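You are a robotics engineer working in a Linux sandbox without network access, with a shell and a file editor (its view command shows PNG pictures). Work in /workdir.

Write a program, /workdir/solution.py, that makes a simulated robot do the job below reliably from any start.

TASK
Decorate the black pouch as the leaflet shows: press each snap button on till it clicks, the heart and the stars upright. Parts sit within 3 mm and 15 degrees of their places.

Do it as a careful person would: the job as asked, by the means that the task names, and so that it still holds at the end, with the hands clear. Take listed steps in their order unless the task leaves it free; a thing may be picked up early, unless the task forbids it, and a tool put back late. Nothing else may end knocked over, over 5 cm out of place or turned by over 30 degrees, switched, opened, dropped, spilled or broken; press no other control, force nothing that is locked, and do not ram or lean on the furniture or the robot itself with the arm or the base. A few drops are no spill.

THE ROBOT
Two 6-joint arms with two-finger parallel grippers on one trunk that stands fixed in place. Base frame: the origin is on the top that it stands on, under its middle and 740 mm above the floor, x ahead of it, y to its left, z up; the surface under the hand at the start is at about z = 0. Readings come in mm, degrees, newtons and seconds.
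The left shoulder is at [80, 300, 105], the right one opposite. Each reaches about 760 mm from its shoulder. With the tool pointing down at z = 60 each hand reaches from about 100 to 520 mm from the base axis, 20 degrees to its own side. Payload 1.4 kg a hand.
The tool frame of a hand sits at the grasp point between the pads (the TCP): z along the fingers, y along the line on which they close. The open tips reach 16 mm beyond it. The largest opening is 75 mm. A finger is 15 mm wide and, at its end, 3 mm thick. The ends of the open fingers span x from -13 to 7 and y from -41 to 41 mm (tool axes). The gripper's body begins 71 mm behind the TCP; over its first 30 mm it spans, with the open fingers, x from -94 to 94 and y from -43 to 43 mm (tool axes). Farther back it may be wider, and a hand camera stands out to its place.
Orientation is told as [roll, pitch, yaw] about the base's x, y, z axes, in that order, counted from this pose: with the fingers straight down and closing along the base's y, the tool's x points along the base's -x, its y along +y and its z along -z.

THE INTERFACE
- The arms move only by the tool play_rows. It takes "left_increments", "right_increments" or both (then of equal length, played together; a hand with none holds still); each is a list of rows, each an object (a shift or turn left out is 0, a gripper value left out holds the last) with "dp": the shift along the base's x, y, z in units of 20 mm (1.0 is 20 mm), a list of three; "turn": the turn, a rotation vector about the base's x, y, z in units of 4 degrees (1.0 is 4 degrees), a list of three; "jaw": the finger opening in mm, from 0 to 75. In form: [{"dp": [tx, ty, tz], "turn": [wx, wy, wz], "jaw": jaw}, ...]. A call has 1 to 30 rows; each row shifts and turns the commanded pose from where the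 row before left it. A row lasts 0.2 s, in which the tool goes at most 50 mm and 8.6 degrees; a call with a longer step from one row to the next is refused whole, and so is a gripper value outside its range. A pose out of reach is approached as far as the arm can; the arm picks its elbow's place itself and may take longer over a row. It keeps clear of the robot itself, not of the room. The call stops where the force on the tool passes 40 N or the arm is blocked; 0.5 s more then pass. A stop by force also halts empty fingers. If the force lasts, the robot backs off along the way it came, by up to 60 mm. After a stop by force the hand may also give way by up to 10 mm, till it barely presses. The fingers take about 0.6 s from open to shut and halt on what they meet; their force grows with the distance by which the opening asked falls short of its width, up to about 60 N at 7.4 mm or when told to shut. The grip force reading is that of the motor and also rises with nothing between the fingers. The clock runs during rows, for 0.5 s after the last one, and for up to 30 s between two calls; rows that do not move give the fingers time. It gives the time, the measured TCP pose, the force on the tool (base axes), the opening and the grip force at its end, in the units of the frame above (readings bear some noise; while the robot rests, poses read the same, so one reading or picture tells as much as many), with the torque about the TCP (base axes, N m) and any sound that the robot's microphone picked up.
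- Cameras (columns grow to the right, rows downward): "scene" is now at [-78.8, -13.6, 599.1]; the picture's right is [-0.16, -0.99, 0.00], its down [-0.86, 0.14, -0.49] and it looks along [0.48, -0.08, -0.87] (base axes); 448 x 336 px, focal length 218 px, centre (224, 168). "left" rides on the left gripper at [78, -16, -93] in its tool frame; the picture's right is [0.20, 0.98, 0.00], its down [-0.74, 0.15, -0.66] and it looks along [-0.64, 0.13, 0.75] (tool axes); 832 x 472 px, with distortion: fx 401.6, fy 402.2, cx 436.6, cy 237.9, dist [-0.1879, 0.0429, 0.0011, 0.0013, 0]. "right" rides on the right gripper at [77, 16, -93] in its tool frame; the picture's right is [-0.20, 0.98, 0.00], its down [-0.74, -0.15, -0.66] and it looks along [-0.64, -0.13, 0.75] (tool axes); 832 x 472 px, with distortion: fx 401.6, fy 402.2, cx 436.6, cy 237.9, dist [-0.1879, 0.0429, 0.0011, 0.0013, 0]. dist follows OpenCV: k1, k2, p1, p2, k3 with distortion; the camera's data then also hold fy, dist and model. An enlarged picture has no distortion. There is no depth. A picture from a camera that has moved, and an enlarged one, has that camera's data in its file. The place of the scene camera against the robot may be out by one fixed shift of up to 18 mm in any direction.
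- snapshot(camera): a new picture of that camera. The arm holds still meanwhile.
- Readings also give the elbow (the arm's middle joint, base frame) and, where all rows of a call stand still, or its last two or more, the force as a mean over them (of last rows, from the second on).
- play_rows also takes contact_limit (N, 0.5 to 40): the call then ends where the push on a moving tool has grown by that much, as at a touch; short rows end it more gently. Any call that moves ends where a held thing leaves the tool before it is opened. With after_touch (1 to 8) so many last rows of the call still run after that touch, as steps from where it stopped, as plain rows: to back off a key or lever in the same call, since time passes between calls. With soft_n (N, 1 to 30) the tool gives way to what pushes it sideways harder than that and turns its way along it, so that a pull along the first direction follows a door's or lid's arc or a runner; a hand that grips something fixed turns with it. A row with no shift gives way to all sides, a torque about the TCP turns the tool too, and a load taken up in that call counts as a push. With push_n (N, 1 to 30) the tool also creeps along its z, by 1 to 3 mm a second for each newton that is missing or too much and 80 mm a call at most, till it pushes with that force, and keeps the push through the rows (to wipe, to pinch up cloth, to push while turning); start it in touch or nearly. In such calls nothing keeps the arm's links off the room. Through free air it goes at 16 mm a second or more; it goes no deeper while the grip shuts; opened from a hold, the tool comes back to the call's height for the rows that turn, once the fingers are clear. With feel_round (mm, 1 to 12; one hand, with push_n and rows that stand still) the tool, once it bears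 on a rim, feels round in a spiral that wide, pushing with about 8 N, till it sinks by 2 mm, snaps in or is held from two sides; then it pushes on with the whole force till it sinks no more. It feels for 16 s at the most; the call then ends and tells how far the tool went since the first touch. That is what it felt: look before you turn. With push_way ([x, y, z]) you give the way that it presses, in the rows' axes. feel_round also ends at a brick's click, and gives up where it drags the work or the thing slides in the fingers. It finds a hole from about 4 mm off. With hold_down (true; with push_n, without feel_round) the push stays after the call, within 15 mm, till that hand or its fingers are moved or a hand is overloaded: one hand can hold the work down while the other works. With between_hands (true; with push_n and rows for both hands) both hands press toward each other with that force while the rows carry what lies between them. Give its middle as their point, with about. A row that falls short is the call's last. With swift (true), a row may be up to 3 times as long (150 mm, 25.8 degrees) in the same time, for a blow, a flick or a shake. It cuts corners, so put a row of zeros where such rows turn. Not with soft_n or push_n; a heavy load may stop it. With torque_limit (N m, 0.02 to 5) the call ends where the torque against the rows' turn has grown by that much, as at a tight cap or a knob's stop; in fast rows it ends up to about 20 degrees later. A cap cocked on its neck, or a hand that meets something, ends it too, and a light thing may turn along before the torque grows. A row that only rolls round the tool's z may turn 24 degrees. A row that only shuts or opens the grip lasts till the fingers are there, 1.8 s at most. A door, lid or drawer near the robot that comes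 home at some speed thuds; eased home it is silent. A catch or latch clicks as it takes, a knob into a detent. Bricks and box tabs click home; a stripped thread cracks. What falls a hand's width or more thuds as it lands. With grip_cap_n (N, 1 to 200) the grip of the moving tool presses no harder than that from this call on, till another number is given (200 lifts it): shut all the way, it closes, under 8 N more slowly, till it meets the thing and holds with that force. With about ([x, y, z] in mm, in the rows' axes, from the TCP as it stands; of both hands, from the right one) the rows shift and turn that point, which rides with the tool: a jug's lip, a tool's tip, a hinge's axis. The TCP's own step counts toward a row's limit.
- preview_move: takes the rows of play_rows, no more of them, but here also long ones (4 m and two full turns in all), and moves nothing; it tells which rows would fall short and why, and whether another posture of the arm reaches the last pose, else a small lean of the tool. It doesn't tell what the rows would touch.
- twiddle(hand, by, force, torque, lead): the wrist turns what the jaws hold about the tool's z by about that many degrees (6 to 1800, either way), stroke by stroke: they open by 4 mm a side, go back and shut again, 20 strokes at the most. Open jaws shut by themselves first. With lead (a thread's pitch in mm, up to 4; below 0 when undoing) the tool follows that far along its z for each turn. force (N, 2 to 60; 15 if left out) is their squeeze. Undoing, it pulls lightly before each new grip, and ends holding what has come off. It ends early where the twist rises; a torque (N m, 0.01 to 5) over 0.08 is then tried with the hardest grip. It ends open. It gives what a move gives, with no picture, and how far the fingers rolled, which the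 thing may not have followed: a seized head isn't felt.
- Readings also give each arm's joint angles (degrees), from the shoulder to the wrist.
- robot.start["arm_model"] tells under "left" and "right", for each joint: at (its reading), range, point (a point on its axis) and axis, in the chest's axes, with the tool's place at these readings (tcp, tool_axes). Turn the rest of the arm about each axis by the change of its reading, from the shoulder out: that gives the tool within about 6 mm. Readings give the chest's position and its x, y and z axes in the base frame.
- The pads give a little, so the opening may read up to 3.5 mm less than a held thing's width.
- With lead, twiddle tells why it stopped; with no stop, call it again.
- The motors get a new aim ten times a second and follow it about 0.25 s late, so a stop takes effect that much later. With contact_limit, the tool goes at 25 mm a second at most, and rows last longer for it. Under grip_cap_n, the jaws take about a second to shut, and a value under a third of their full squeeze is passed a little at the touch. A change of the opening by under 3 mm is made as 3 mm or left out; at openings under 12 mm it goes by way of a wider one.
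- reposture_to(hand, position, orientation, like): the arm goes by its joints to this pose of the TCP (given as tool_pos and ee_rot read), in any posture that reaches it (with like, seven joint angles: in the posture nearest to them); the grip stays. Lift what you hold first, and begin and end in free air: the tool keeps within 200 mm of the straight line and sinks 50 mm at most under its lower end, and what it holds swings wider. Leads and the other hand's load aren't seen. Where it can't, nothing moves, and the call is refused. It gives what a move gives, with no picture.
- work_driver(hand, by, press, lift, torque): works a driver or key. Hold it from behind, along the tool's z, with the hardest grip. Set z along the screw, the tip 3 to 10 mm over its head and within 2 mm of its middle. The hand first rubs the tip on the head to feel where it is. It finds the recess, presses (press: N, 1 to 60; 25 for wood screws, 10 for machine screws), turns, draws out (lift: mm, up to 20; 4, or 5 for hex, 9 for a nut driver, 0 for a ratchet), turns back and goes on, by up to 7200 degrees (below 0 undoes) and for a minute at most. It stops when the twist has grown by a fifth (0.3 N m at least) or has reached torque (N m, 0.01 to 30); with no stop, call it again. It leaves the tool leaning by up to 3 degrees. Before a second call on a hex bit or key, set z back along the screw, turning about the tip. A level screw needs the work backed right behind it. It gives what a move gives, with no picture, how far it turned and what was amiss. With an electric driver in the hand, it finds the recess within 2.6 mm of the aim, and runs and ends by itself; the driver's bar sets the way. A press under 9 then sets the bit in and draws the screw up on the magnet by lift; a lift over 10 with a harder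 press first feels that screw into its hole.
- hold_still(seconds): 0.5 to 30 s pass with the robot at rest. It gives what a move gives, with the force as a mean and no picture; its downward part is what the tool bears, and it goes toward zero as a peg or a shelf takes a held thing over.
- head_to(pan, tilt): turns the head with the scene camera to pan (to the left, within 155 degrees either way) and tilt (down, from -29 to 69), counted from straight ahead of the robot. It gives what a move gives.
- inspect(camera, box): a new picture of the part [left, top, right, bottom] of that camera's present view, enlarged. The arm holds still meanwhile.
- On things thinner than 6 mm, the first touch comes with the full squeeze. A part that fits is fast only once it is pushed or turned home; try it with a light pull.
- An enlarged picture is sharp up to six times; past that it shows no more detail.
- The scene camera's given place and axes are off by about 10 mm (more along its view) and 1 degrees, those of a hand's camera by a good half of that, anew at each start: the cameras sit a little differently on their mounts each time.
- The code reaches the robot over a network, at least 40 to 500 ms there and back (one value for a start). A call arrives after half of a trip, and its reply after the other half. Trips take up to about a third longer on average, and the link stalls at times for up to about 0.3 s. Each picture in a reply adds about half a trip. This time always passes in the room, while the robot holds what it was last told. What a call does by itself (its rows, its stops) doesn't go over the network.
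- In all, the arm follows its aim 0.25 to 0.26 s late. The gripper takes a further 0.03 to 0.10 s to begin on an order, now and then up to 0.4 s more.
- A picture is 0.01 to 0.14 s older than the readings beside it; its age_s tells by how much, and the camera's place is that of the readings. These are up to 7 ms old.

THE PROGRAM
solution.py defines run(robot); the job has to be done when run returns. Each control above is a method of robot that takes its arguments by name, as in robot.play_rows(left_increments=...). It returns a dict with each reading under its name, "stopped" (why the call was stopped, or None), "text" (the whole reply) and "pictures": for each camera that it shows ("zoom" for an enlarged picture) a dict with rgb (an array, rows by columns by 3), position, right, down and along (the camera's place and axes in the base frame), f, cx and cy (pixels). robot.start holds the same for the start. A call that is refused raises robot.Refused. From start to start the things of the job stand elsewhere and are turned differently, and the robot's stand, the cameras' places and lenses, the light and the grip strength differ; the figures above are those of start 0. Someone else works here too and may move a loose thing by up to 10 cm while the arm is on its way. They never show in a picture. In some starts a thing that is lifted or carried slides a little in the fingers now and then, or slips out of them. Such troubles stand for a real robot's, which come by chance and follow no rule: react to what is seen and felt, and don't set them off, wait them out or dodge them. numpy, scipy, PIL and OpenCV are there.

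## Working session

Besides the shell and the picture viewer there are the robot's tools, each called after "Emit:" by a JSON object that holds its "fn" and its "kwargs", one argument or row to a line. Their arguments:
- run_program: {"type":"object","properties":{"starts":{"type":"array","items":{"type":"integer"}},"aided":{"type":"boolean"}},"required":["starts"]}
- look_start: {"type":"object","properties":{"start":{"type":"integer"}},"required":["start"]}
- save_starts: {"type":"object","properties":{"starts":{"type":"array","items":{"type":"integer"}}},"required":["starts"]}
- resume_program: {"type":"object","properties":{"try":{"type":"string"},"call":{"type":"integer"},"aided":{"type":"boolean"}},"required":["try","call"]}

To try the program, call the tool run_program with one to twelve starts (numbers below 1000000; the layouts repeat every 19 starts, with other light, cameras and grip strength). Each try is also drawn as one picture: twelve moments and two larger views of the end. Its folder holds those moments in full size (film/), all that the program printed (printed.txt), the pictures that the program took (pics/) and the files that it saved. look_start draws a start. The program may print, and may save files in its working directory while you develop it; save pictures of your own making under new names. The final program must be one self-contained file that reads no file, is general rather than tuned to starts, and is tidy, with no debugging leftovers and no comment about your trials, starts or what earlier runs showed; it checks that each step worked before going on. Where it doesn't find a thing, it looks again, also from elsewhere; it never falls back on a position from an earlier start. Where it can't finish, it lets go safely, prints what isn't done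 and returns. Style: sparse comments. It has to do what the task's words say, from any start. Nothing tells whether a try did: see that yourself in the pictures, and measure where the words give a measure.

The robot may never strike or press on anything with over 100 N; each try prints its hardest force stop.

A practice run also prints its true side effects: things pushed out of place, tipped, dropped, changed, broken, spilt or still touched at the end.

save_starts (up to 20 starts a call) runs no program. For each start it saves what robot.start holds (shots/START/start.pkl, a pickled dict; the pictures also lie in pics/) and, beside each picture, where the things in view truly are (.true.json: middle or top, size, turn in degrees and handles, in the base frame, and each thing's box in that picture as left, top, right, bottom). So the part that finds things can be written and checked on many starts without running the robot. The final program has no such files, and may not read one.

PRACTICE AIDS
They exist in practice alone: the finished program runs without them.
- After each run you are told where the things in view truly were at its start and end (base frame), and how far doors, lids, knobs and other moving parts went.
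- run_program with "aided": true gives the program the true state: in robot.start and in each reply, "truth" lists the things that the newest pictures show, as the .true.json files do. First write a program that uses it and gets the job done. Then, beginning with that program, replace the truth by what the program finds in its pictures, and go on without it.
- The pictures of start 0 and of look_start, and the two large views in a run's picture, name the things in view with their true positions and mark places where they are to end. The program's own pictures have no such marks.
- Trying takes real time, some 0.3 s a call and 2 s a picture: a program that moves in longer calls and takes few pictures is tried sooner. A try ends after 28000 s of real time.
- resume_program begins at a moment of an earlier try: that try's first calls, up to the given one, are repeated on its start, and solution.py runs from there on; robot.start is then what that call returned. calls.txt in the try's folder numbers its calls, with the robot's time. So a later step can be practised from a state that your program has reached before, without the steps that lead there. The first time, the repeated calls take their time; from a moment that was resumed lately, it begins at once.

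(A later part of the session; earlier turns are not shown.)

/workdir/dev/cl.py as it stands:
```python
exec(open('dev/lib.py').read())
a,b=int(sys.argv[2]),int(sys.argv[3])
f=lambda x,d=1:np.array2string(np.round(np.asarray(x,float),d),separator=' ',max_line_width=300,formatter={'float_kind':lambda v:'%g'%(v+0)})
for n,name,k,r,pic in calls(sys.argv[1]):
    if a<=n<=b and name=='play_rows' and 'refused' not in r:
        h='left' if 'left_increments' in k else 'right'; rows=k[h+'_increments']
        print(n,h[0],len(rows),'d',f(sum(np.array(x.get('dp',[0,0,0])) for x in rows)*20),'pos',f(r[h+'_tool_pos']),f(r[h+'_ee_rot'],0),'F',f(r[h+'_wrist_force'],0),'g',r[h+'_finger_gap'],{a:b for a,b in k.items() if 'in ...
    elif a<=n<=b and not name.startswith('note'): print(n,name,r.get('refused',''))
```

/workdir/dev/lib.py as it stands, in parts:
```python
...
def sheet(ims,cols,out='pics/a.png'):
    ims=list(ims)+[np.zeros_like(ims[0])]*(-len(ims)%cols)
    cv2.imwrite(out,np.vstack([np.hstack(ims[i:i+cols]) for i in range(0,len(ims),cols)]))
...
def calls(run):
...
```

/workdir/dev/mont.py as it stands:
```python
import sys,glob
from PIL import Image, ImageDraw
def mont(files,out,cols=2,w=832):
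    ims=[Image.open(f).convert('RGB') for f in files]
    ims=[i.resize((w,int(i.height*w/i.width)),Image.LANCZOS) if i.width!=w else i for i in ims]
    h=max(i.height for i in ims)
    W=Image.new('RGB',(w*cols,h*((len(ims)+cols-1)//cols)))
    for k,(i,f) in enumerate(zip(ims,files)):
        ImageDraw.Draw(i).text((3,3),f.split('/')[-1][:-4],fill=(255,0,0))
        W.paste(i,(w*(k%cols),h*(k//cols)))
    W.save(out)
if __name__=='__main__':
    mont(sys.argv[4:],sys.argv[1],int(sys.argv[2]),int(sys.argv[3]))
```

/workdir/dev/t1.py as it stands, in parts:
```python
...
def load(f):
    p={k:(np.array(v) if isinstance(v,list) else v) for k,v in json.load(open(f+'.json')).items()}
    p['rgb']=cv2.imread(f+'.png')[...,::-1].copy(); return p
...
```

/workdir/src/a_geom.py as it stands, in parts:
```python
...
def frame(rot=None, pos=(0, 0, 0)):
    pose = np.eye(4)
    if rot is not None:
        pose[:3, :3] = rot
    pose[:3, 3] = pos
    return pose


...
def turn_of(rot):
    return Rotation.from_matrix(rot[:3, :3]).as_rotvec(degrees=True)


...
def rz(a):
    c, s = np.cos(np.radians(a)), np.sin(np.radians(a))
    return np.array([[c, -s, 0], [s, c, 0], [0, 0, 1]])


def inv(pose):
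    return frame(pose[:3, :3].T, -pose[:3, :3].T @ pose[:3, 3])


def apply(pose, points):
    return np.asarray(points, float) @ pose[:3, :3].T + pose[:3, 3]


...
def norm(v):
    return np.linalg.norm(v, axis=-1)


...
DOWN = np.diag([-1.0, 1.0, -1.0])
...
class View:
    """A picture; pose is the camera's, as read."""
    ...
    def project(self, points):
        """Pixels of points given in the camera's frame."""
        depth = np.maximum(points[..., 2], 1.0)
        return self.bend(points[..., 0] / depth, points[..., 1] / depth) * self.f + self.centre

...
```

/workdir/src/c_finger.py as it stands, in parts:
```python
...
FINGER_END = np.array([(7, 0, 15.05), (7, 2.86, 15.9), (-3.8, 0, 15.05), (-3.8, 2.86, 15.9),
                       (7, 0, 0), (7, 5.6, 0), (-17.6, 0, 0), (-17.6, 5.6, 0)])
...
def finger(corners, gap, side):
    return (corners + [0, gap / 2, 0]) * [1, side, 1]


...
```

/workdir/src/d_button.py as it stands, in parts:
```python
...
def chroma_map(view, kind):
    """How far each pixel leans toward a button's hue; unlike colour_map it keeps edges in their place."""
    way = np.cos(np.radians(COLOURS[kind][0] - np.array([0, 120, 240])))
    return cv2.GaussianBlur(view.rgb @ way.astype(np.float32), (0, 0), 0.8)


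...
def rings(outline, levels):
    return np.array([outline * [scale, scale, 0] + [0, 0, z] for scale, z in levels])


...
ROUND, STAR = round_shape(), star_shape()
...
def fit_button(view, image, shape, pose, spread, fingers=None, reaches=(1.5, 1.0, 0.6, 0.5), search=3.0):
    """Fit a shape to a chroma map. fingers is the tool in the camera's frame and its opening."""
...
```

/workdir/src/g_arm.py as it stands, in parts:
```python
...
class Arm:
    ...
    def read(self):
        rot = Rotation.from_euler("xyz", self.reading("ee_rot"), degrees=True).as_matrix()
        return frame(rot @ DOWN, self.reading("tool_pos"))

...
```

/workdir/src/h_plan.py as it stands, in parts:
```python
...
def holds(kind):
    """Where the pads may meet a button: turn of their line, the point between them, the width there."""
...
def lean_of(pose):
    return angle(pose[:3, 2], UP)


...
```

View /workdir/pics/a.png

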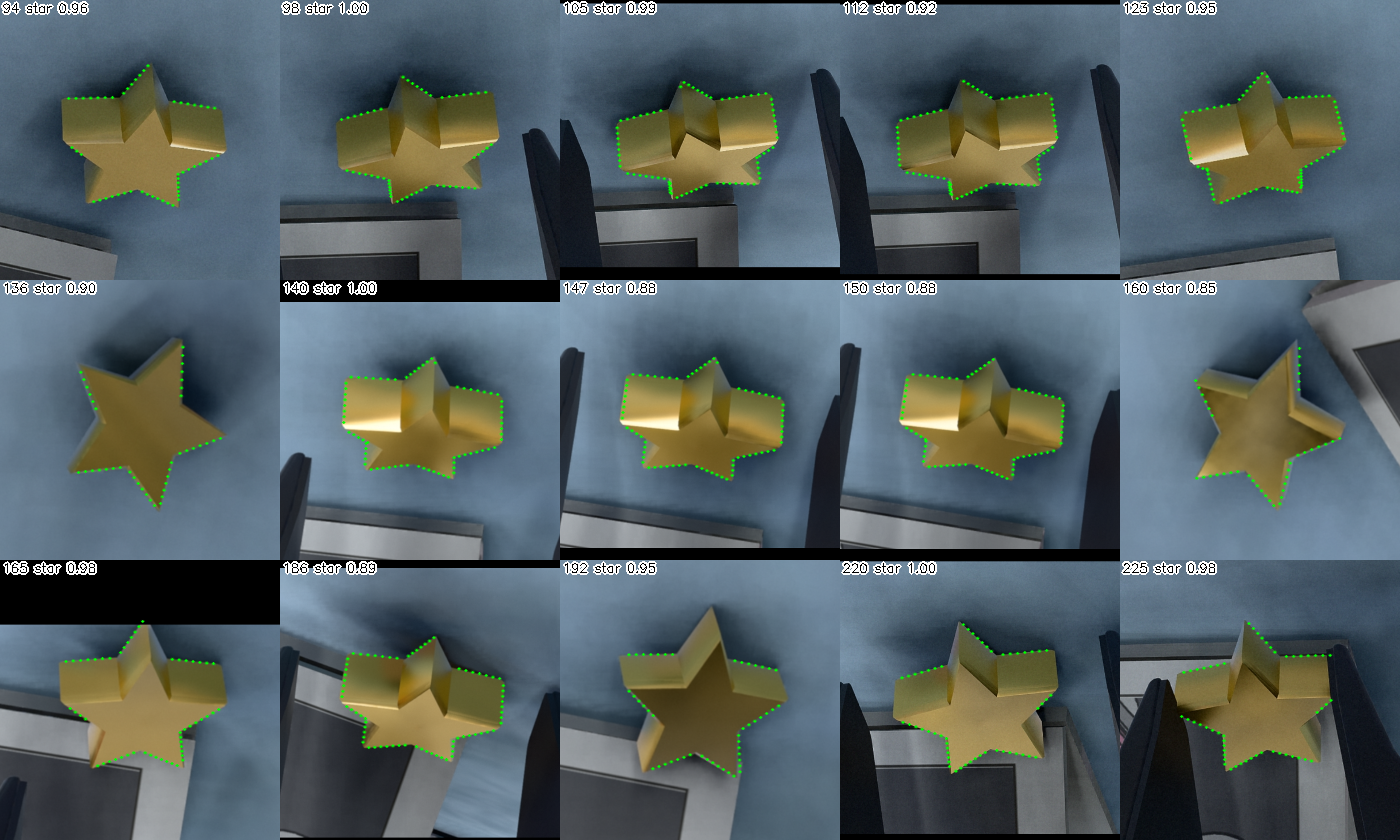

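```bash
cd /workdir; cat > dev/t36.py <<'E'
exec(open('dev/lib.py').read())
R={}
for run in sorted(glob.glob('runs/02[1-9]*')):
    cur=None
    for n,name,k,r,pic in calls(run):
        if name=='note:grasp': g=k
        if name=='note:shut':
            kind=g['kind'] if g['kind'] in('star','heart') else 'round'; H=k['held']
            mid=min((apply(H,m) for s,m,w in holds(g['kind']) if abs((H[:3,:3]@rz(s)[:,1])[1])>.95),key=lambda p:abs(p[1]),default=np.zeros(3))
            up=H[:3,2]; cur=[run[6:8]+'s'+run[14:],n,round(np.degrees(np.arctan2(-up[0],-up[2]))),round(lean_of(g['button'])),mid.round(1).tolist(),k['gap']]; R.setdefault(kind,[]).append(cur)
        if name=='note:fit' and cur and len(cur)==6 and n<cur[1]+3:
            d=inv(k['fingers'][0])@k['pose']@inv(k['prior'])@k['fingers'][0]; cur.append(turn_of(d).round().astype(int).tolist())
for kind,rows in R.items():
    print(kind,len(rows))
    for r in sorted(rows,key=lambda r:r[4][2]):
        if r[4][2]>13.2 or abs(r[2])>14 or len(r)<7 or norm(np.array(r[6]))>5: print('  ',*r)
E
python dev/t36.py
```

```text
heart 27
   22s7 81 9 10 [-1.1, 1.7, 12.1] 26.4 [6, -2, 1]
   21s2 68 18 12 [2.6, 0.4, 12.3] 26.3 [1, 1, 0]
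   22s24 74 18 17 [0.6, 0.1, 13.0] 26.1 [-1, 0, -1]
   22s8 34 9 17 [0.4, -0.2, 13.3] 25.9 [-4, -1, -1]
   22s19 34 1 15 [0.5, -0.0, 13.4] 26.0 [-2, -3, -1]
   22s13 35 10 15 [2.7, -0.8, 13.5] 26.0 [-1, 1, 0]
   22s18 76 10 17 [1.4, -0.1, 13.5] 26.2 [2, 0, 1]
   21s7 99 10 16 [1.2, 1.0, 13.6] 26.2 [3, 0, 0]
   22s14 48 9 16 [0.5, -0.0, 13.6] 26.3 [1, 1, 0]
   22s16 38 9 19 [-0.5, 0.3, 13.9] 26.3 [2, 0, 0]
   22s7 49 1 17 [1.7, -0.6, 14.6] 26.2 [-1, -1, 0]
   21s4 38 27 16 [2.9, -0.3, 15.1] 26.0 [-2, 0, 0]
   21s2 39 -7 18 [0.3, 0.2, 15.5] 25.9 [3, 0, 0]
   22s24 40 1 18 [0.6, -0.9, 15.9] 26.1 [-4, -1, 1]
   21s10 83 -8 23 [-0.7, -0.9, 16.4] 26.2 [-4, -2, 0]
   21s7 62 2 17 [0.8, -0.5, 16.6] 26.1 [-5, -3, -2]
   21s1 54 18 17 [1.0, 2.9, 16.7] 26.1 [7, 0, 0]
   21s3 45 0 17 [0.4, 0.1, 16.9] 25.9 [0, 0, 0]
   21s7 44 0 17 [-1.0, -1.5, 16.9] 0.0
   21s10 39 18 18 [1.7, 0.3, 18.1] 26.2 [4, 0, 0]
star 46
   21s10 159 0 1 [0.6, -0.3, 10.5] 26.2 [-8, 0, -1]
   21s7 154 -59 91 [1.5, -0.0, 10.6] 25.5 [1, -1, 1]
   22s7 149 67 89 [1.7, -1.5, 11.8] 25.4 [-2, 1, 1]
   21s10 121 0 3 [1.5, -0.5, 12.5] 26.0 [7, 0, -2]
   22s15 124 -27 1 [2.3, 0.4, 13.3] 0.0
   21s7 284 0 3 [1.9, 0.2, 13.6] 25.4 [0, -1, 0]
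   21s1 125 -16 2 [1.6, 0.1, 13.7] 25.7 [-3, -1, 1]
   21s7 615 0 2 [-0.5, 0.1, 13.7] 25.4 [-1, 0, 0]
   22s13 98 0 4 [1.9, 0.4, 13.7] 25.7 [8, 0, -1]
   22s8 129 18 0 [0.9, -0.5, 13.7] 25.4 [-1, 0, 0]
   21s3 120 0 0 [1.2, -0.4, 14.1] 25.6 [0, 0, 0]
   22s19 73 9 0 [2.0, 0.4, 14.1] 25.3 [2, 0, -1]
   22s16 154 27 8 [0.6, 0.5, 14.9] 0.0
   22s16 116 27 0 [1.1, -0.7, 15.0] 15.2
   22s16 223 9 18 [1.7, -0.9, 17.9] 25.5 [-3, 0, 2]
round 108
   21s2 348 -19 2 [-0.0, 0.5, 11.4] 18.5 [3, 0, 1]
   22s8 208 17 1 [-1.6, -0.8, 11.6] 18.7 [-3, 0, 1]
   22s18 295 -18 1 [0.3, -0.2, 11.9] 18.5 [-1, -1, 0]
   21s2 174 0 1 [1.2, 0.6, 12.0] 19.2 [-9, 0, 0]
   22s12 337 -18 1 [-0.3, 0.6, 12.5] 18.3 [1, 0, 0]
   21s2 422 0 1 [-0.2, -1.3, 12.6] 18.5 [-5, 1, 0]
   21s17 223 17 2 [-1.4, 0.5, 12.9] 18.5 [0, 0, 0]
   22s14 359 -18 1 [0.2, -1.0, 13.0] 18.5 [-2, -1, -1]
   21s4 308 -19 1 [1.3, -0.2, 13.1] 18.2 [-1, 0, 0]
   21s1 225 -18 1 [1.1, -0.4, 13.2] 18.5 [-1, 0, 0]
   21s17 182 1 1 [0.9, 0.3, 13.3] 18.2 [0, 0, 0]
   22s30 145 -9 1 [1.2, 0.5, 13.3] 18.3 [0, 1, 0]
   21s10 446 1 1 [0.9, -0.4, 13.4] 18.4 [1, 0, 0]
   21s10 205 -9 1 [2.3, -0.7, 13.5] 18.4 [-2, 0, 0]
   21s10 324 -9 1 [0.4, -1.2, 13.5] 18.4 [-3, 0, 0]
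   21s2 383 0 2 [1.5, -1.8, 13.5] 18.5 [2, 0, 0]
   22s19 167 9 1 [0.9, -0.6, 13.5] 18.4 [-2, 0, 0]
   22s30 289 0 1 [0.4, 0.4, 13.6] 18.3 [-1, 1, 0]
   21s10 247 -18 1 [2.2, 0.6, 14.2] 19.8 [16, 0, 5]
   21s1 416 0 1 [1.8, -0.2, 14.6] 18.5 [-2, 0, 0]
   22s18 414 1 2 [1.3, -0.5, 14.6] 18.5 [-1, 0, 0]
   22s24 289 9 1 [1.3, 0.5, 14.6] 18.3 [2, 0, 0]
   22s14 297 -17 2 [2.8, 0.0, 14.9] 18.1 [0, -1, 0]
   22s7 352 27 1 [0.4, 0.2, 15.1] 18.3 [-1, 0, 1]
   21s10 277 0 20 [1.6, -0.3, 15.3] 18.4 [-3, 0, 0]
   22s24 181 1 1 [2.0, -1.1, 15.5] 18.3 [-2, 0, 0]
   21s17 412 27 1 [-0.1, -0.4, 15.8] 18.5 [-1, 0, 1]
```

```bash
cd /workdir
grep -n "^11[0-9]" runs/022_start16/calls.txt | cut -c1-100
cat > solution.py <<'E'
import numpy as np, cv2
def run(robot):
    ims=[]
    def pic(t):
        p=robot.inspect(camera="right",box=[310,130,560,272])["pictures"]["zoom"]; im=np.ascontiguousarray(np.asarray(p["rgb"])[...,::-1]).astype(np.uint8)
        cv2.putText(im,t,(5,25),0,.9,(0,0,255),2); ims.append(cv2.resize(im,(624,354)))
    pic("open")
    for cap in (4,8,16,30,200):
        r=robot.play_rows(right_increments=[{"jaw":0},{},{}],grip_cap_n=cap)
        print(cap,r["right_finger_gap"],r["right_gripper_force"],r["right_tool_pos"],r["right_wrist_force"]); pic("cap %d gap %.1f"%(cap,r["right_finger_gap"]))
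    cv2.imwrite("seq.png",np.vstack([np.hstack(ims[:3]),np.hstack(ims[3:])]))
E
```

```text
110:110 173.6 s play_rows
111:111 174.9 s play_rows
112:112 175.3 s inspect
113:113 176.6 s play_rows
114:114 177.7 s play_rows
115:115 178.8 s play_rows
116:116 180.2 s play_rows
117:117 181.7 s play_rows
118:118 183.2 s play_rows
119:119 184.7 s play_rows
```

Emit:
{"fn": "resume_program", "kwargs": {
  "try": "022_start16",
  "call": 115,
  "aided": true
}}

```text
start 16: the program ran to its end; ended at 192 s after 11 calls; force stops 0; side effects: none; picture: runs/023_start16/film.png
truly, at the start (base frame, mm): leather pouch middle [305.0, -140.0, 7.0], turned -90.0 degrees; round snap button middle [149.0, 197.0, 8.0], turned 177.0 degrees; star snap button middle [162.0, -214.0, 6.0], turned 59.0 degrees; round snap button middle [76.0, 121.0, 8.0], turned -160.0 degrees; round snap button middle [377.0, 117.0, 8.0], turned 12.0 degrees; round snap button middle [125.0, 43.0, 8.0], turned 160.0 degrees; round snap button middle [427.0, -129.0, 8.0], turned 23.0 degrees; round snap button middle [383.0, -480.0, 8.0], turned 76.0 degrees; star snap button middle [431.0, 32.0, 6.0], turned -105.0 degrees; round snap button middle [367.0, -348.0, 8.0], turned 134.0 degrees; spare snap button middle [318.0, -360.0, 17.0], turned -90.0 degrees; button board middle [295.0, -360.0, 6.0], turned -90.0 degrees; spare snap button middle [318.0, 124.0, 17.0], turned -90.0 degrees; leaflet middle [570.0, -159.0, 133.0], turned -87.0 degrees; button board middle [295.0, 80.0, 6.0], turned -90.0 degrees
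truly, at the end (base frame, mm): leather pouch middle [306.0, -140.0, 7.0], turned -90.0 degrees; star snap button middle [270.0, -113.0, 21.0], turned 126.0 degrees; round snap button middle [377.0, 117.0, 8.0], turned 12.0 degrees; round snap button middle [427.0, -129.0, 8.0], turned 23.0 degrees; heart snap button middle [308.0, -140.0, 22.0], turned -92.0 degrees; star snap button middle [448.0, 40.0, 7.0], turned -88.0 degrees; button board middle [295.0, 80.0, 6.0], turned -90.0 degrees; spare snap button middle [318.0, 124.0, 17.0], turned -90.0 degrees; leaflet middle [570.0, -159.0, 133.0], turned -87.0 degrees; spare snap button middle [318.0, -360.0, 17.0], turned -90.0 degrees; button board middle [295.0, -360.0, 6.0], turned -90.0 degrees
4 0.0 22.0 [414.0, 28.6, 23.4] [0.1, 0.1, -0.6]
8 0.0 22.5 [414.0, 28.6, 23.4] [-0.7, 0.1, 0.2]
16 0.0 22.3 [414.0, 28.6, 23.4] [0.3, -0.1, 0.4]
30 0.0 22.5 [414.0, 28.6, 23.4] [-0.4, -0.7, -0.2]
200 0.0 22.7 [414.0, 28.6, 23.4] [0.3, 0.1, -0.1]
```

View /workdir/runs/023_start16/seq.png

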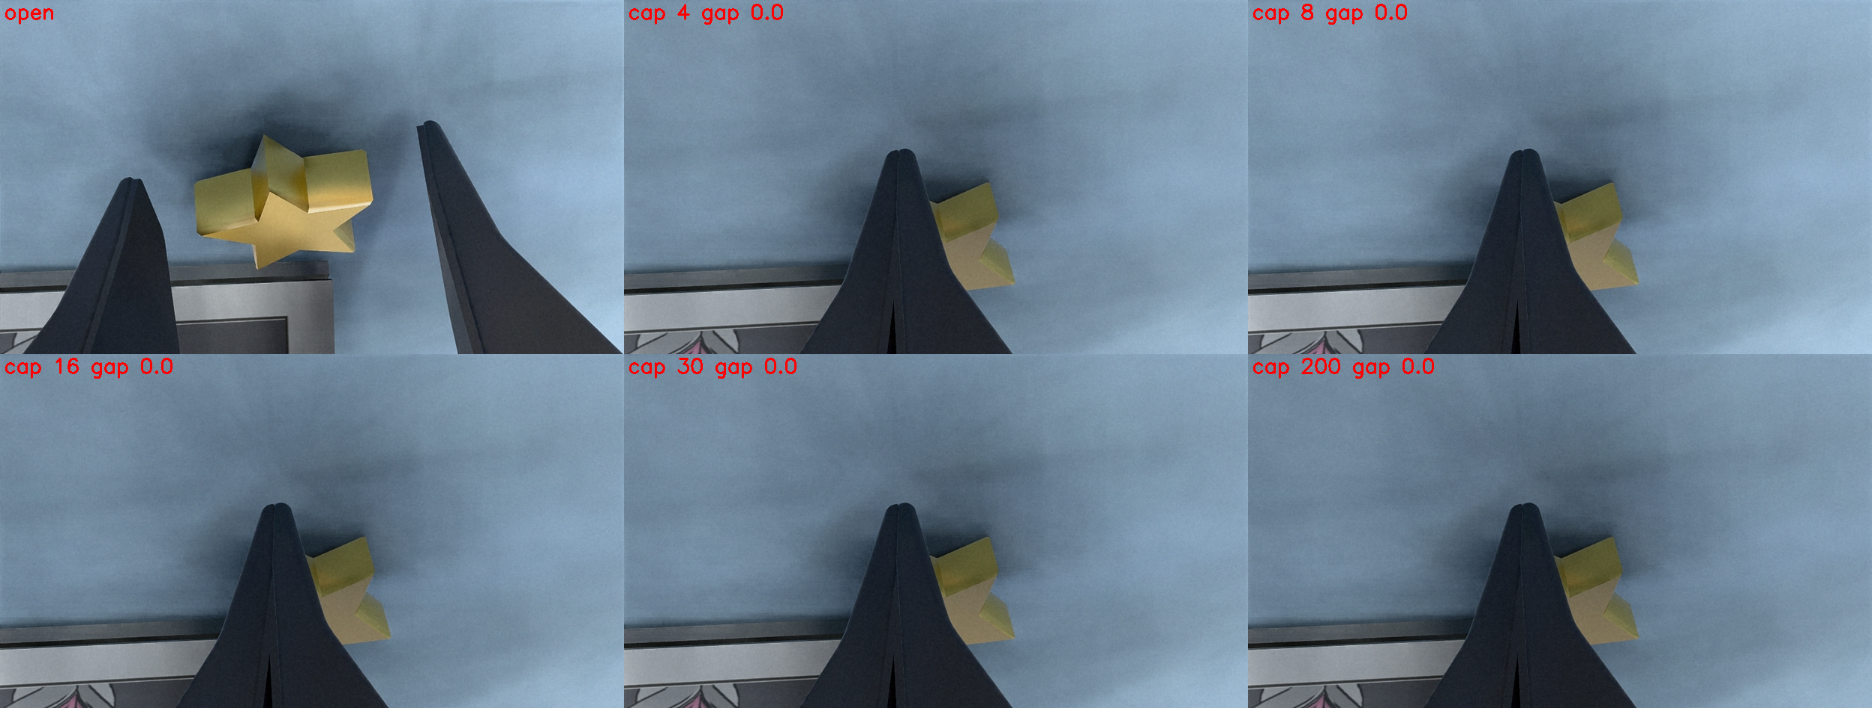

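```bash
cd /workdir; cat > solution.py <<'E'
import numpy as np, cv2
def run(robot):
    ims=[]
    def pic(t):
        p=robot.inspect(camera="right",box=[340,150,530,258])["pictures"]["zoom"]; im=np.ascontiguousarray(np.asarray(p["rgb"])[...,::-1]).astype(np.uint8)
        cv2.putText(im,t,(5,25),0,.9,(0,0,255),2); ims.append(cv2.resize(im,(624,354)))
    for g in (33,29.5,26.4,23.3,20.2,17):
        r=robot.play_rows(right_increments=[{"jaw":g},{}])
        print(g,r["right_finger_gap"],r["right_gripper_force"],r["right_tool_pos"],r["right_wrist_force"]); pic("gap %.1f"%(r["right_finger_gap"]))
    cv2.imwrite("seq.png",np.vstack([np.hstack(ims[:3]),np.hstack(ims[3:])]))
E
```

```text
(no output)
```

Emit:
{"fn": "resume_program", "kwargs": {
  "try": "022_start16",
  "call": 115,
  "aided": true
}}

```text
start 16: the program ran to its end; ended at 191 s after 12 calls; force stops 0; side effects: none; picture: runs/024_start16/film.png
truly, at the start (base frame, mm): leather pouch middle [305.0, -140.0, 7.0], turned -90.0 degrees; round snap button middle [149.0, 197.0, 8.0], turned 177.0 degrees; star snap button middle [162.0, -214.0, 6.0], turned 59.0 degrees; round snap button middle [76.0, 121.0, 8.0], turned -160.0 degrees; round snap button middle [377.0, 117.0, 8.0], turned 12.0 degrees; round snap button middle [125.0, 43.0, 8.0], turned 160.0 degrees; round snap button middle [427.0, -129.0, 8.0], turned 23.0 degrees; round snap button middle [383.0, -480.0, 8.0], turned 76.0 degrees; star snap button middle [431.0, 32.0, 6.0], turned -105.0 degrees; round snap button middle [367.0, -348.0, 8.0], turned 134.0 degrees; spare snap button middle [318.0, -360.0, 17.0], turned -90.0 degrees; button board middle [295.0, -360.0, 6.0], turned -90.0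 degrees; spare snap button middle [318.0, 124.0, 17.0], turned -90.0 degrees; leaflet middle [570.0, -159.0, 133.0], turned -87.0 degrees; button board middle [295.0, 80.0, 6.0], turned -90.0 degrees
truly, at the end (base frame, mm): leather pouch middle [306.0, -140.0, 7.0], turned -90.0 degrees; star snap button middle [270.0, -113.0, 21.0], turned 126.0 degrees; round snap button middle [377.0, 117.0, 8.0], turned 12.0 degrees; round snap button middle [427.0, -129.0, 8.0], turned 23.0 degrees; heart snap button middle [308.0, -140.0, 22.0], turned -92.0 degrees; star snap button middle [432.0, 34.0, 6.0], turned -136.0 degrees; button board middle [295.0, 80.0, 6.0], turned -90.0 degrees; spare snap button middle [318.0, 124.0, 17.0], turned -90.0 degrees; leaflet middle [570.0, -159.0, 133.0], turned -87.0 degrees; spare snap button middle [318.0, -360.0, 17.0], turned -90.0 degrees; button board middle [295.0, -360.0, 6.0], turned -90.0 degrees
33 33.3 0.0 [414.3, 28.3, 23.5] [-0.4, 0.7, 0.1]
29.5 29.2 0.1 [414.4, 28.2, 23.5] [0.4, 0.4, -0.3]
26.4 26.3 0.1 [414.7, 28.0, 23.5] [0.2, 0.6, 0.0]
23.3 23.3 0.0 [414.4, 28.3, 23.5] [-0.7, 0.3, -0.3]
20.2 20.4 0.0 [414.6, 28.2, 23.5] [0.1, 1.1, 0.4]
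17 17.4 0.1 [414.6, 28.1, 23.5] [0.6, -0.6, 0.0]
```

View /workdir/runs/024_start16/seq.png

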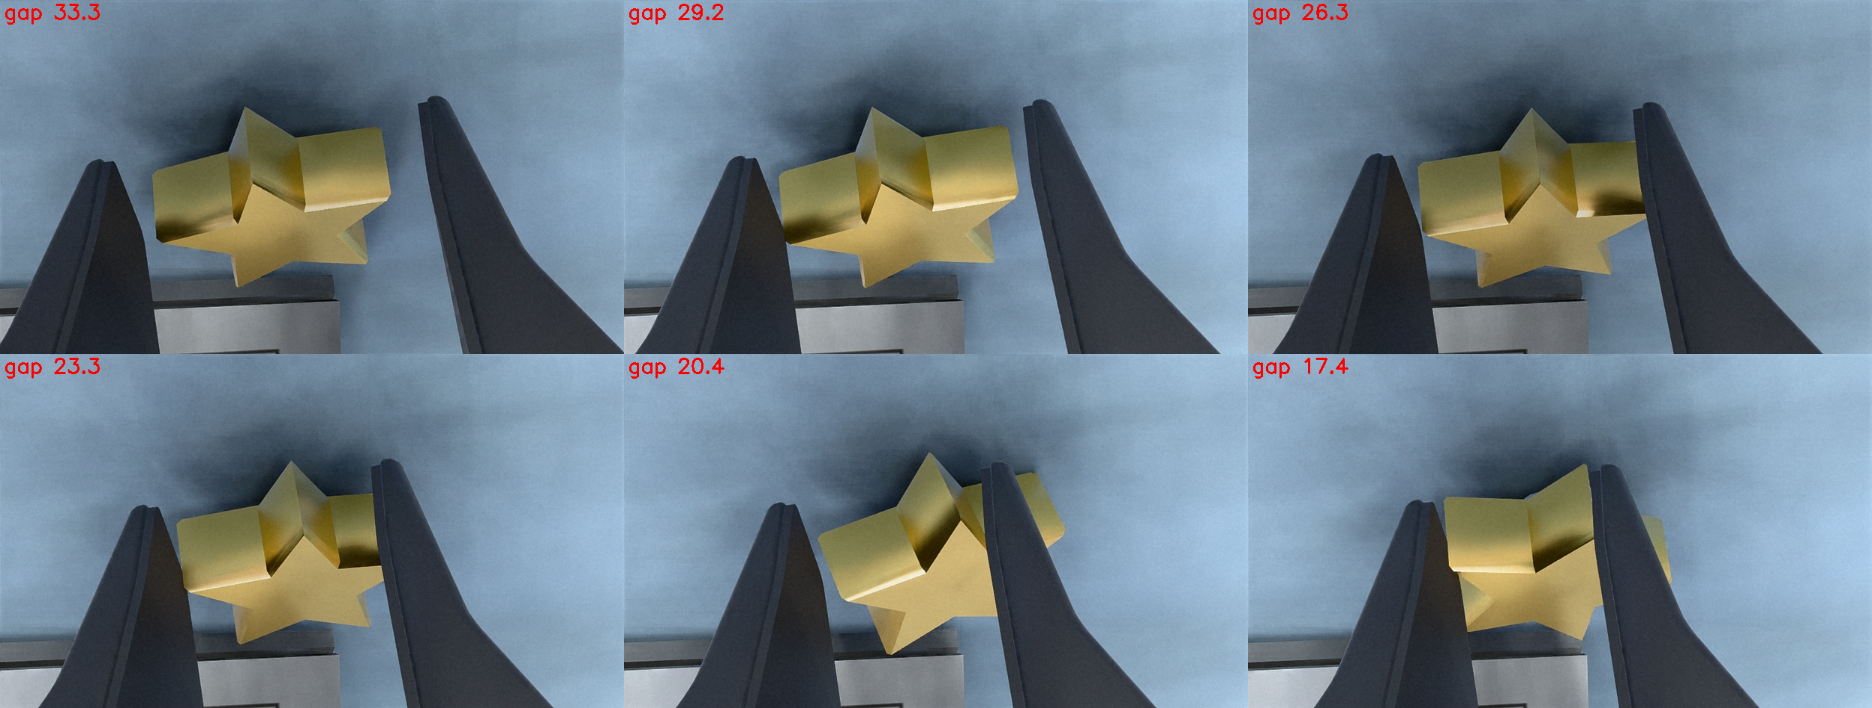

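```bash
cd /workdir; ls runs/024_start16/pics | head -20; cat > dev/t37.py <<'E'
exec(open('dev/lib.py').read())
for n,name,k,r,pic in calls('runs/022_start16'):
    if name=='note:fit' and n==112: tool=k['fingers'][0]; pose=k['pose']
ims=[]
for f,g in zip(sorted(glob.glob('runs/024_start16/pics/*zoom*.png')),(33.3,29.2,26.3,23.3)):
    d=json.load(open(f[:-4]+'.json')); d['rgb']=cv2.imread(f)[...,::-1]; d=d.get('camera',d) if isinstance(d.get('camera'),dict) else d
    v=View(d)
    pose,q=fit_button(v,chroma_map(v,'star'),STAR,pose,np.array([4,4,4,4,4,10]),(tool,g),(2.5,2,1.5,1,.6,.5),2)
    H=inv(tool)@pose
    R=rings(STAR.layers[0][0][0,::16],[(1,3.95),(1,12.05)]); rr=apply(H,R); j=np.argsort(rr[0,:,1])[[0,-1]]
    print(g,round(q,2),rr[:,j].transpose(1,0,2).round(1).tolist())
    im=(255*(v.rgb[...,::-1]/255)**.6).astype(np.uint8).copy()
    def line(P,c):
        px=v.project(P); cv2.polylines(im,[(px*16).astype(np.int32)],False,c,1,cv2.LINE_AA,4)
    for s in(-1,1): line(apply(tool,finger(FINGER_END[[4,0,2,6]],g,s)),(0,0,255))
    for a in j: line(apply(pose,R[:,a]),(0,255,0))
    ims.append(im)
sheet(ims,2)
E
python dev/t37.py
```

```text
143_zoom.json
143_zoom.png
145_zoom.json
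145_zoom.png
147_zoom.json
147_zoom.png
149_zoom.json
149_zoom.png
152_zoom.json
152_zoom.png
154_zoom.json
154_zoom.png
33.3 0.95 [[[2.6, -14.4, 18.1], [-1.0, -14.3, 10.9]], [[2.9, 12.5, 18.1], [-0.8, 12.6, 10.9]]]
29.2 0.96 [[[2.4, -14.1, 17.9], [-1.3, -13.9, 10.7]], [[2.9, 12.8, 18.5], [-0.8, 13.0, 11.3]]]
26.3 0.94 [[[2.3, -12.5, 19.5], [-1.2, -12.5, 12.2]], [[-1.8, 14.0, 21.5], [-5.4, 14.0, 14.2]]]
23.3 1.0 [[[2.9, -11.4, 17.8], [-0.7, -11.1, 10.6]], [[-1.3, 15.0, 21.1], [-5.0, 15.3, 13.9]]]
```

View /workdir/pics/a.png

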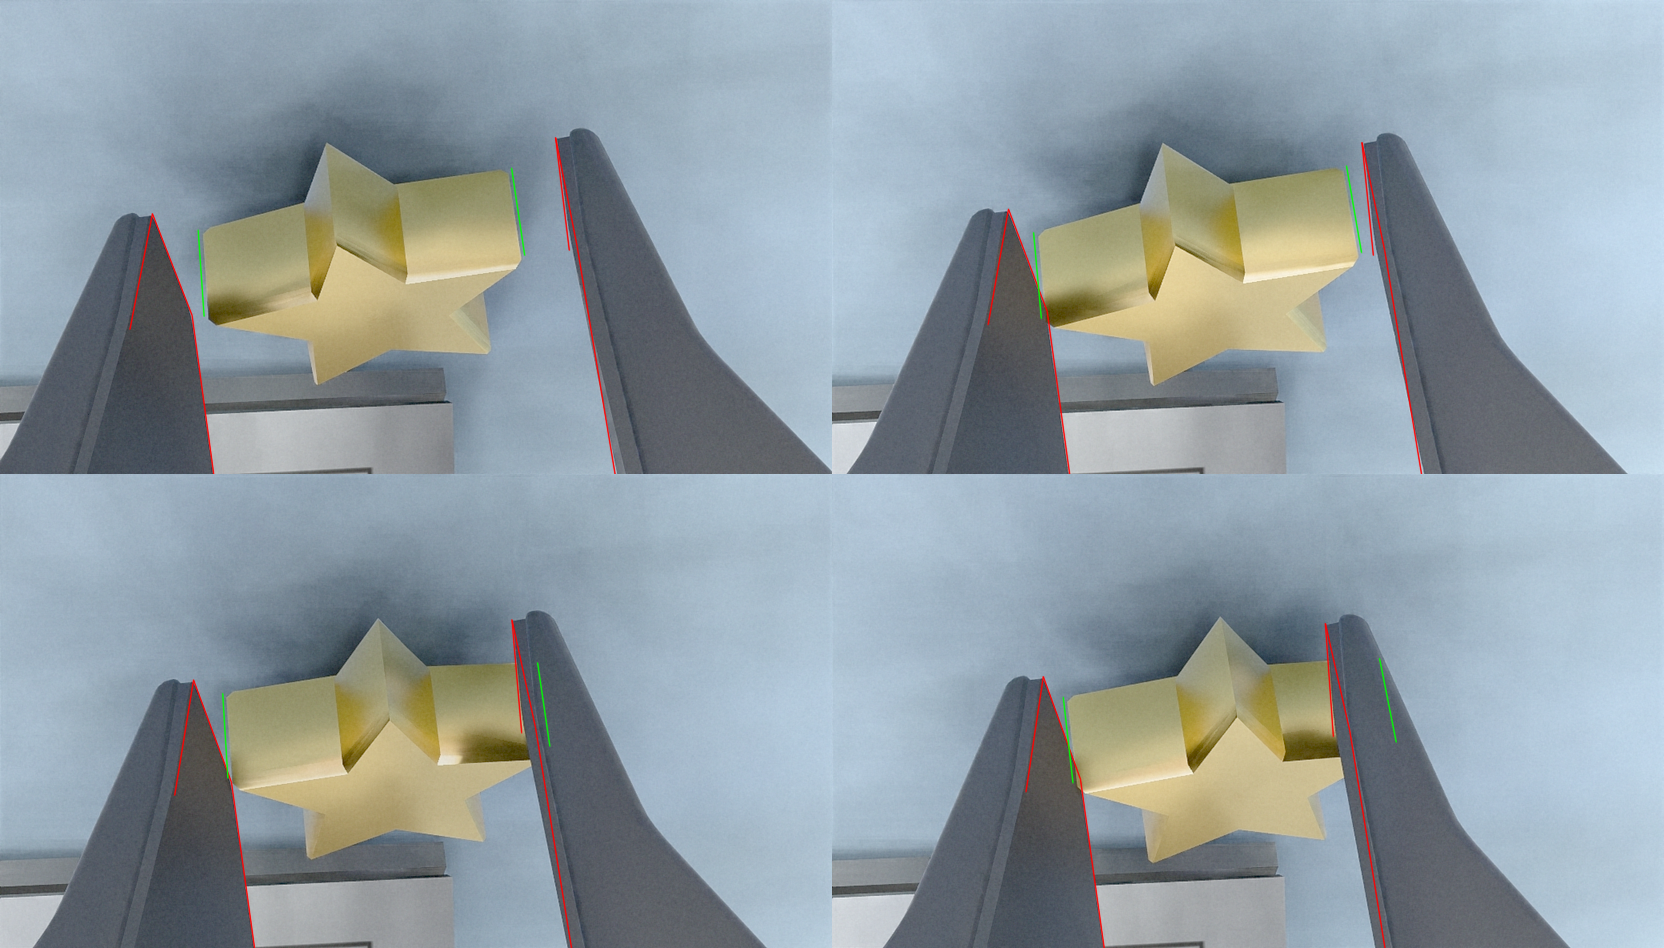

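```bash
cd /workdir; cat > dev/x1.py <<'E'
def run(robot):
    st=robot.start
    def read(r): return frame(Rotation.from_euler('xyz',r['right_ee_rot'],degrees=True).as_matrix()@DOWN,r['right_tool_pos'])
    def go(a,b): return robot.play_rows(right_increments=[{"dp":((b[:3,3]-a[:3,3])/20).tolist(),"turn":(turn_of(b@inv(a))/4).tolist()}])
    ims=[]
    def pic(t):
        p=robot.inspect(camera="right",box=[340,150,530,258])["pictures"]["zoom"]; im=np.ascontiguousarray(np.asarray(p["rgb"])[...,::-1]).astype(np.uint8)
        cv2.putText(im,t,(5,25),0,.9,(0,0,255),2); ims.append(cv2.resize(im,(624,354)))
    P0=read(st); goal=P0@frame(None,SHIFT); r=st
    for k in range(8):
        P=read(r); miss=(inv(P)@goal)[:3,3]
        if (np.abs(miss)<(1,.2,.8)).all(): break
        r=go(P,goal)
    print(k,(inv(P0)@read(r))[:3,3].round(2),r['right_wrist_force']); pic('aimed')
    r=robot.play_rows(right_increments=[{"jaw":0},{}]); print(r["right_finger_gap"],(inv(P0)@read(r))[:3,3].round(2)); pic("gap %.1f"%r["right_finger_gap"])
    cv2.imwrite("seq.png",np.hstack(ims))
E
(cat src/a_geom.py dev/x1.py; echo "SHIFT=(0,-0.9,0)") > solution.py
```

```text
(no output)
```

Emit:
{"fn": "resume_program", "kwargs": {
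  "try": "022_start16",
  "call": 115,
  "aided": true
}}

```text
start 16: the program ran to its end; ended at 190 s after 11 calls; force stops 0; side effects: none; picture: runs/025_start16/film.png
truly, at the start (base frame, mm): leather pouch middle [305.0, -140.0, 7.0], turned -90.0 degrees; round snap button middle [149.0, 197.0, 8.0], turned 177.0 degrees; star snap button middle [162.0, -214.0, 6.0], turned 59.0 degrees; round snap button middle [76.0, 121.0, 8.0], turned -160.0 degrees; round snap button middle [377.0, 117.0, 8.0], turned 12.0 degrees; round snap button middle [125.0, 43.0, 8.0], turned 160.0 degrees; round snap button middle [427.0, -129.0, 8.0], turned 23.0 degrees; round snap button middle [383.0, -480.0, 8.0], turned 76.0 degrees; star snap button middle [431.0, 32.0, 6.0], turned -105.0 degrees; round snap button middle [367.0, -348.0, 8.0], turned 134.0 degrees; spare snap button middle [318.0, -360.0, 17.0], turned -90.0 degrees; button board middle [295.0, -360.0, 6.0], turned -90.0 degrees; spare snap button middle [318.0, 124.0, 17.0], turned -90.0 degrees; leaflet middle [570.0, -159.0, 133.0], turned -87.0 degrees; button board middle [295.0, 80.0, 6.0], turned -90.0 degrees
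truly, at the end (base frame, mm): leather pouch middle [306.0, -140.0, 7.0], turned -90.0 degrees; star snap button middle [270.0, -113.0, 21.0], turned 126.0 degrees; round snap button middle [377.0, 117.0, 8.0], turned 12.0 degrees; round snap button middle [427.0, -129.0, 8.0], turned 23.0 degrees; heart snap button middle [308.0, -140.0, 22.0], turned -92.0 degrees; star snap button middle [453.0, 47.0, 6.0], turned -45.0 degrees; button board middle [295.0, 80.0, 6.0], turned -90.0 degrees; spare snap button middle [318.0, 124.0, 17.0], turned -90.0 degrees; leaflet middle [570.0, -159.0, 133.0], turned -87.0 degrees; spare snap button middle [318.0, -360.0, 17.0], turned -90.0 degrees; button board middle [295.0, -360.0, 6.0], turned -90.0 degrees
7 [ 1.44 -0.61  0.42] [1.8, 1.3, 0.1]
0.0 [ 1.04 -1.05  0.46]
```

```bash
cd /workdir; (cat src/a_geom.py dev/x1.py; echo "SHIFT=(-1.5,0,3)") > solution.py
```

```text
(no output)
```

Emit:
{"fn": "resume_program", "kwargs": {
  "try": "022_start16",
  "call": 115,
  "aided": true
}}

```text
start 16: the program ran to its end; ended at 190 s after 11 calls; force stops 0; side effects: sp star1 is still touched; picture: runs/026_start16/film.png
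truly, at the start (base frame, mm): leather pouch middle [305.0, -140.0, 7.0], turned -90.0 degrees; round snap button middle [149.0, 197.0, 8.0], turned 177.0 degrees; star snap button middle [162.0, -214.0, 6.0], turned 59.0 degrees; round snap button middle [76.0, 121.0, 8.0], turned -160.0 degrees; round snap button middle [377.0, 117.0, 8.0], turned 12.0 degrees; round snap button middle [125.0, 43.0, 8.0], turned 160.0 degrees; round snap button middle [427.0, -129.0, 8.0], turned 23.0 degrees; round snap button middle [383.0, -480.0, 8.0], turned 76.0 degrees; star snap button middle [431.0, 32.0, 6.0], turned -105.0 degrees; round snap button middle [367.0, -348.0, 8.0], turned 134.0 degrees; spare snap button middle [318.0, -360.0, 17.0], turned -90.0 degrees; button board middle [295.0, -360.0, 6.0], turned -90.0 degrees; spare snap button middle [318.0, 124.0, 17.0], turned -90.0 degrees; leaflet middle [570.0, -159.0, 133.0], turned -87.0 degrees; button board middle [295.0, 80.0, 6.0], turned -90.0 degrees
truly, at the end (base frame, mm): leather pouch middle [306.0, -140.0, 7.0], turned -90.0 degrees; star snap button middle [270.0, -113.0, 21.0], turned 126.0 degrees; round snap button middle [377.0, 117.0, 8.0], turned 12.0 degrees; round snap button middle [427.0, -129.0, 8.0], turned 23.0 degrees; heart snap button middle [308.0, -140.0, 22.0], turned -92.0 degrees; star snap button middle [431.0, 33.0, 7.0], turned -106.0 degrees; button board middle [295.0, 80.0, 6.0], turned -90.0 degrees; leaflet middle [570.0, -159.0, 133.0], turned -87.0 degrees; spare snap button middle [318.0, -360.0, 17.0], turned -90.0 degrees; button board middle [295.0, -360.0, 6.0], turned -90.0 degrees
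7 [ 0.28 -0.67  4.66] [-0.2, 0.1, -0.7]
25.9 [ 0.33 -0.86  4.63]
```

```bash
cd /workdir; python dev/mont.py pics/a.png 1 1248 runs/025_start16/seq.png runs/026_start16/seq.png
```

```text
(no output)
```

View /workdir/pics/a.png

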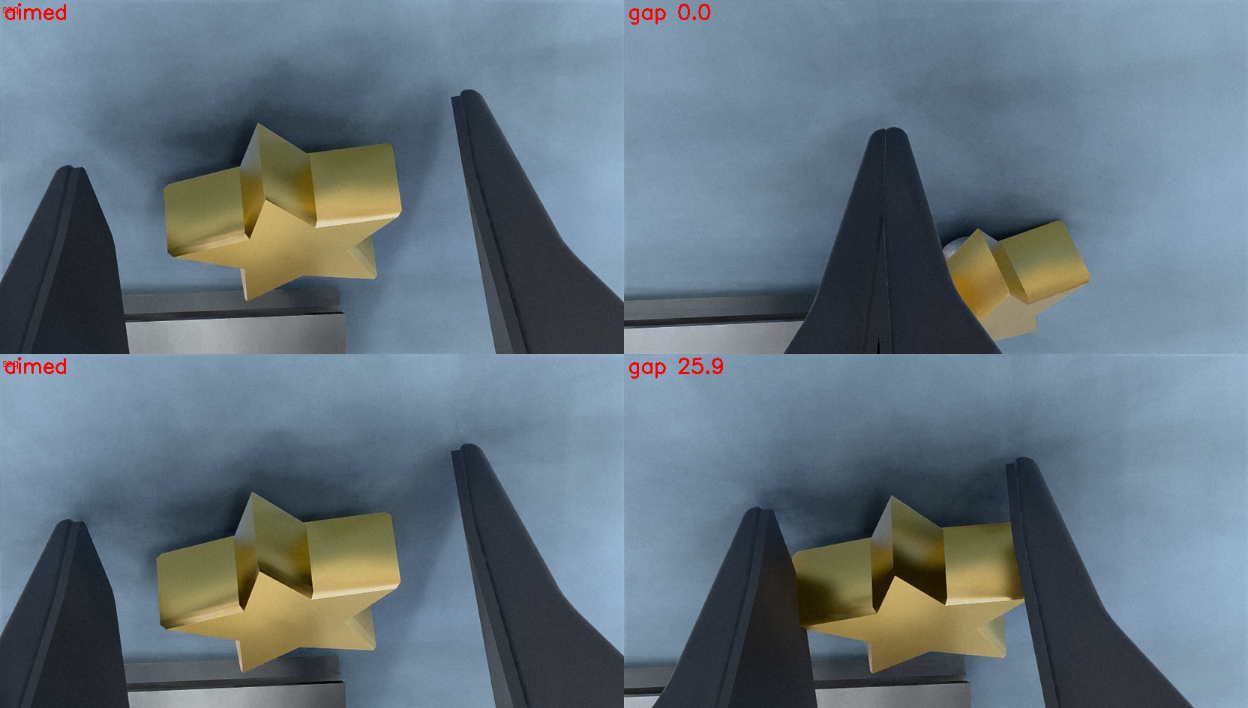

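```bash
cd /workdir
python dev/rep.py runs/022_start12 128 150 | cut -c1-150; python dev/cl.py runs/022_start12 138 144 | cut -c1-120; echo; python dev/rep.py runs/022_start6 150 175 | cut -c1-150; echo;  python dev/rep.py runs/022_start15 105 135 | cut -c1-150; echo; python dev/rep.py runs/022_start8 395 440 | cut -c1-150; python - <<'E'
exec(open('/workdir/dev/lib.py').read())
for n,name,k,r,pic in calls('runs/022_start8'):
    if name=='play_rows' and 'out of reach' in r['text'] and n<445:
        h='left' if 'left_increments' in k else 'right'
        print(n,h,[l[55:200] for l in r['text'].split('\n') if 'reach' in l], r[h+'_joint angles'],r[h+'_tool_pos'])
E
```

```text
133 measure l star 0.42 ('[342.6 458.2 11.5]', 93)
136 measure l star 0.93 ('[272.6 437.6 -0.7]', 7)
136 grasp l 1.7 tilt 0 q [25 15 114 57 4 -24]
139 fit 1.0 d [2 1.5 -1.1] [-9.4 9.6 -6.7] at [6.3 -0.2 32.3] gap 39.8
143 setback 2 the left hand has met something
148 measure l star 0.89 ('[266.5 430 0]', 5)
148 grasp l 1.5 tilt 0 q [31 12 117 55 2 5]
138 l 6 d [0.5 -0.3 -28.1] pos [275.5 421 40.8] [-2 10 -1] F [0 0 2] g 39.8    
139 inspect 
140 l 6 d [-0.8 -0.4 -17.5] pos [273.9 420.2 25.4] [9 19 6] F [0 -1 3] g 39.8    
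141 l 2 d [0 0.8 -4.5] pos [274 420.5 25.4] [9 20 6] F [0 0 5] g 39.8    
142 l 2 d [-0.1 0.5 -4.5] pos [274.4 420.5 24.8] [10 19 6] F [3 0 8] g 39.8    
143 l 2 d [-0.5 0.5 -3.9] pos [274.5 420.7 24.6] [10 19 6] F [4 1 11] g 39.8    
144 l 3 d [5.9 -3.2 18.9] pos [278 419.1 29.6] [10 19 7] F [-2 -1 0] g 39.8    

154 aimed [0.36 0.27 -0.97]
155 push 14 -3.9 [3 -1 11] SNAP
156 snapped 1
159 pouch l 8.1 [334.2 86.6 -0.2 -0.1 0.4 -93.9]
160 fit 0.91 d [-0.2 -0.1 0.4] [0.6 -0.6 -0.6] at [3.3 -0.9 18.6] gap 34.4
160 confirm star [0.2 0 -0.4 -0.3 -0.8 0.6]
164 measure l star 0.94 ('[194.2 182 0.8]', 1)
164 grasp l 1.3 tilt 0 q [-35 -9 138 51 0 26]
167 fit 1.0 d [-0.4 -0.6 1.2] [-0.7 0.5 -0.6] at [-3.9 -0.3 32.9] gap 40.5
170 fit 1.0 d [0.9 -0.6 -0.5] [0 0.4 0.2] at [-3.1 -0.5 10.9] gap 40.5
172 shut [0.2 -0.5 -0.9] 25.5
174 fit 1.0 d [-0.2 0.1 0.3] [0.8 0.4 0.3] at [-3.1 -0.1 10.5] gap 25.5

105 push 14 -3.5 [1 -3 12] SNAP
106 snapped 1
109 pouch l 7.6 [281.4 61 0.1 0 0.2 -91.7]
110 fit 0.89 d [-0.3 -0.1 0.2] [0.5 -0.9 -0.5] at [3.1 0.6 18.2] gap 34.3
110 confirm star [0.1 -0.3 -0.2 -1 -0.2 0.5]
114 measure l star 0.94 ('[110.7 245.5 2.2]', 1)
114 grasp l 40.3 tilt 27 q [-12 -3 144 64 -10 18]
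118 fit 1.0 d [0.4 -0.8 1.2] [-0.4 -1 -0.2] at [5.6 -0.9 35.2] gap 40.5
121 fit 1.0 d [1.1 -0.9 -0.7] [0.5 0.1 0.6] at [6.2 -1.4 15.2] gap 40.5
124 shut [1.2 -1.3 -0.5] 0.0
126 setback 2 the fingers didn't shut on the star button
131 measure l star 0.85 ('[85.9 246.9 3.5]', 16)
131 setback 2 no hand can get at the star button
134 measure l star 0.9 ('[83.6 245.3 -1.2]', 20)
134 setback 2 no hand can get at the star button

399 aimed [-0.1 -0.05 -1.18]
400 push 14 -4.2 [3 -1 12] SNAP
401 snapped 8
404 pouch l 9.2 [310.5 50.6 -0.2 -0.3 -0.1 -90.6]
405 fit 0.99 d [0.3 0.1 -0.7] [-0.4 -1 0] at [-1.6 -0.9 16.9] gap 27.5
405 confirm blue [-0.1 0.3 0.7 -0.5 -0.9 0]
409 measure l purple 0.91 ('[73.7 158.7 4.4]', 1)
409 grasp r 7.2 tilt 9 q [79 42 73 65 10 -97]
412 STOP None
412 setback 9 the right arm fell short of a pose
417 measure l purple 0.91 ('[72.6 158.6 4.2]', 1)
417 grasp r 7.1 tilt 9 q [79 42 73 64 10 -97]
420 STOP None
420 setback 9 the right arm fell short of a pose
425 measure l purple 0.91 ('[72.5 158.7 3.6]', 1)
425 grasp r 7.1 tilt 9 q [79 42 73 64 10 -97]
428 STOP None
428 setback 9 the right arm fell short of a pose
433 measure l purple 0.91 ('[72.4 159.2 3.3]', 1)
433 grasp r 7.2 tilt 9 q [79 42 73 64 10 -97]
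436 STOP None
436 setback 9 the right arm fell short of a pose
412 right ["an: row 23 (row 23: the arm would meet the robot's body; short by 4.0 mm and 0.0 degrees)"] [76.6, 40.6, 0.0, 64.5, 71.0, 77.9, 93.4] [91.6, 167.4, 72.8]
420 right ["an: row 23 (row 23: the arm would meet the robot's body; short by 11.0 mm and 1.0 degrees)"] [75.8, 40.7, 0.0, 64.8, 70.7, 78.0, 92.7] [97.8, 166.0, 70.7]
428 right ["an: row 23 (row 23: the arm would meet the robot's body; short by 11.0 mm and 1.0 degrees)"] [75.7, 41.2, 0.0, 64.3, 71.2, 78.0, 92.7] [98.9, 166.2, 69.1]
436 right ["an: row 23 (row 23: the arm would meet the robot's body; short by 4.0 mm and 0.0 degrees)"] [76.7, 41.1, 0.0, 63.3, 72.1, 78.0, 93.3] [90.8, 167.9, 73.9]
444 right ["an: row 23 (row 23: the arm would meet the robot's body; short by 11.0 mm and 1.0 degrees)"] [76.1, 41.7, 0.0, 62.6, 72.0, 78.1, 93.2] [96.8, 170.0, 72.2]
```

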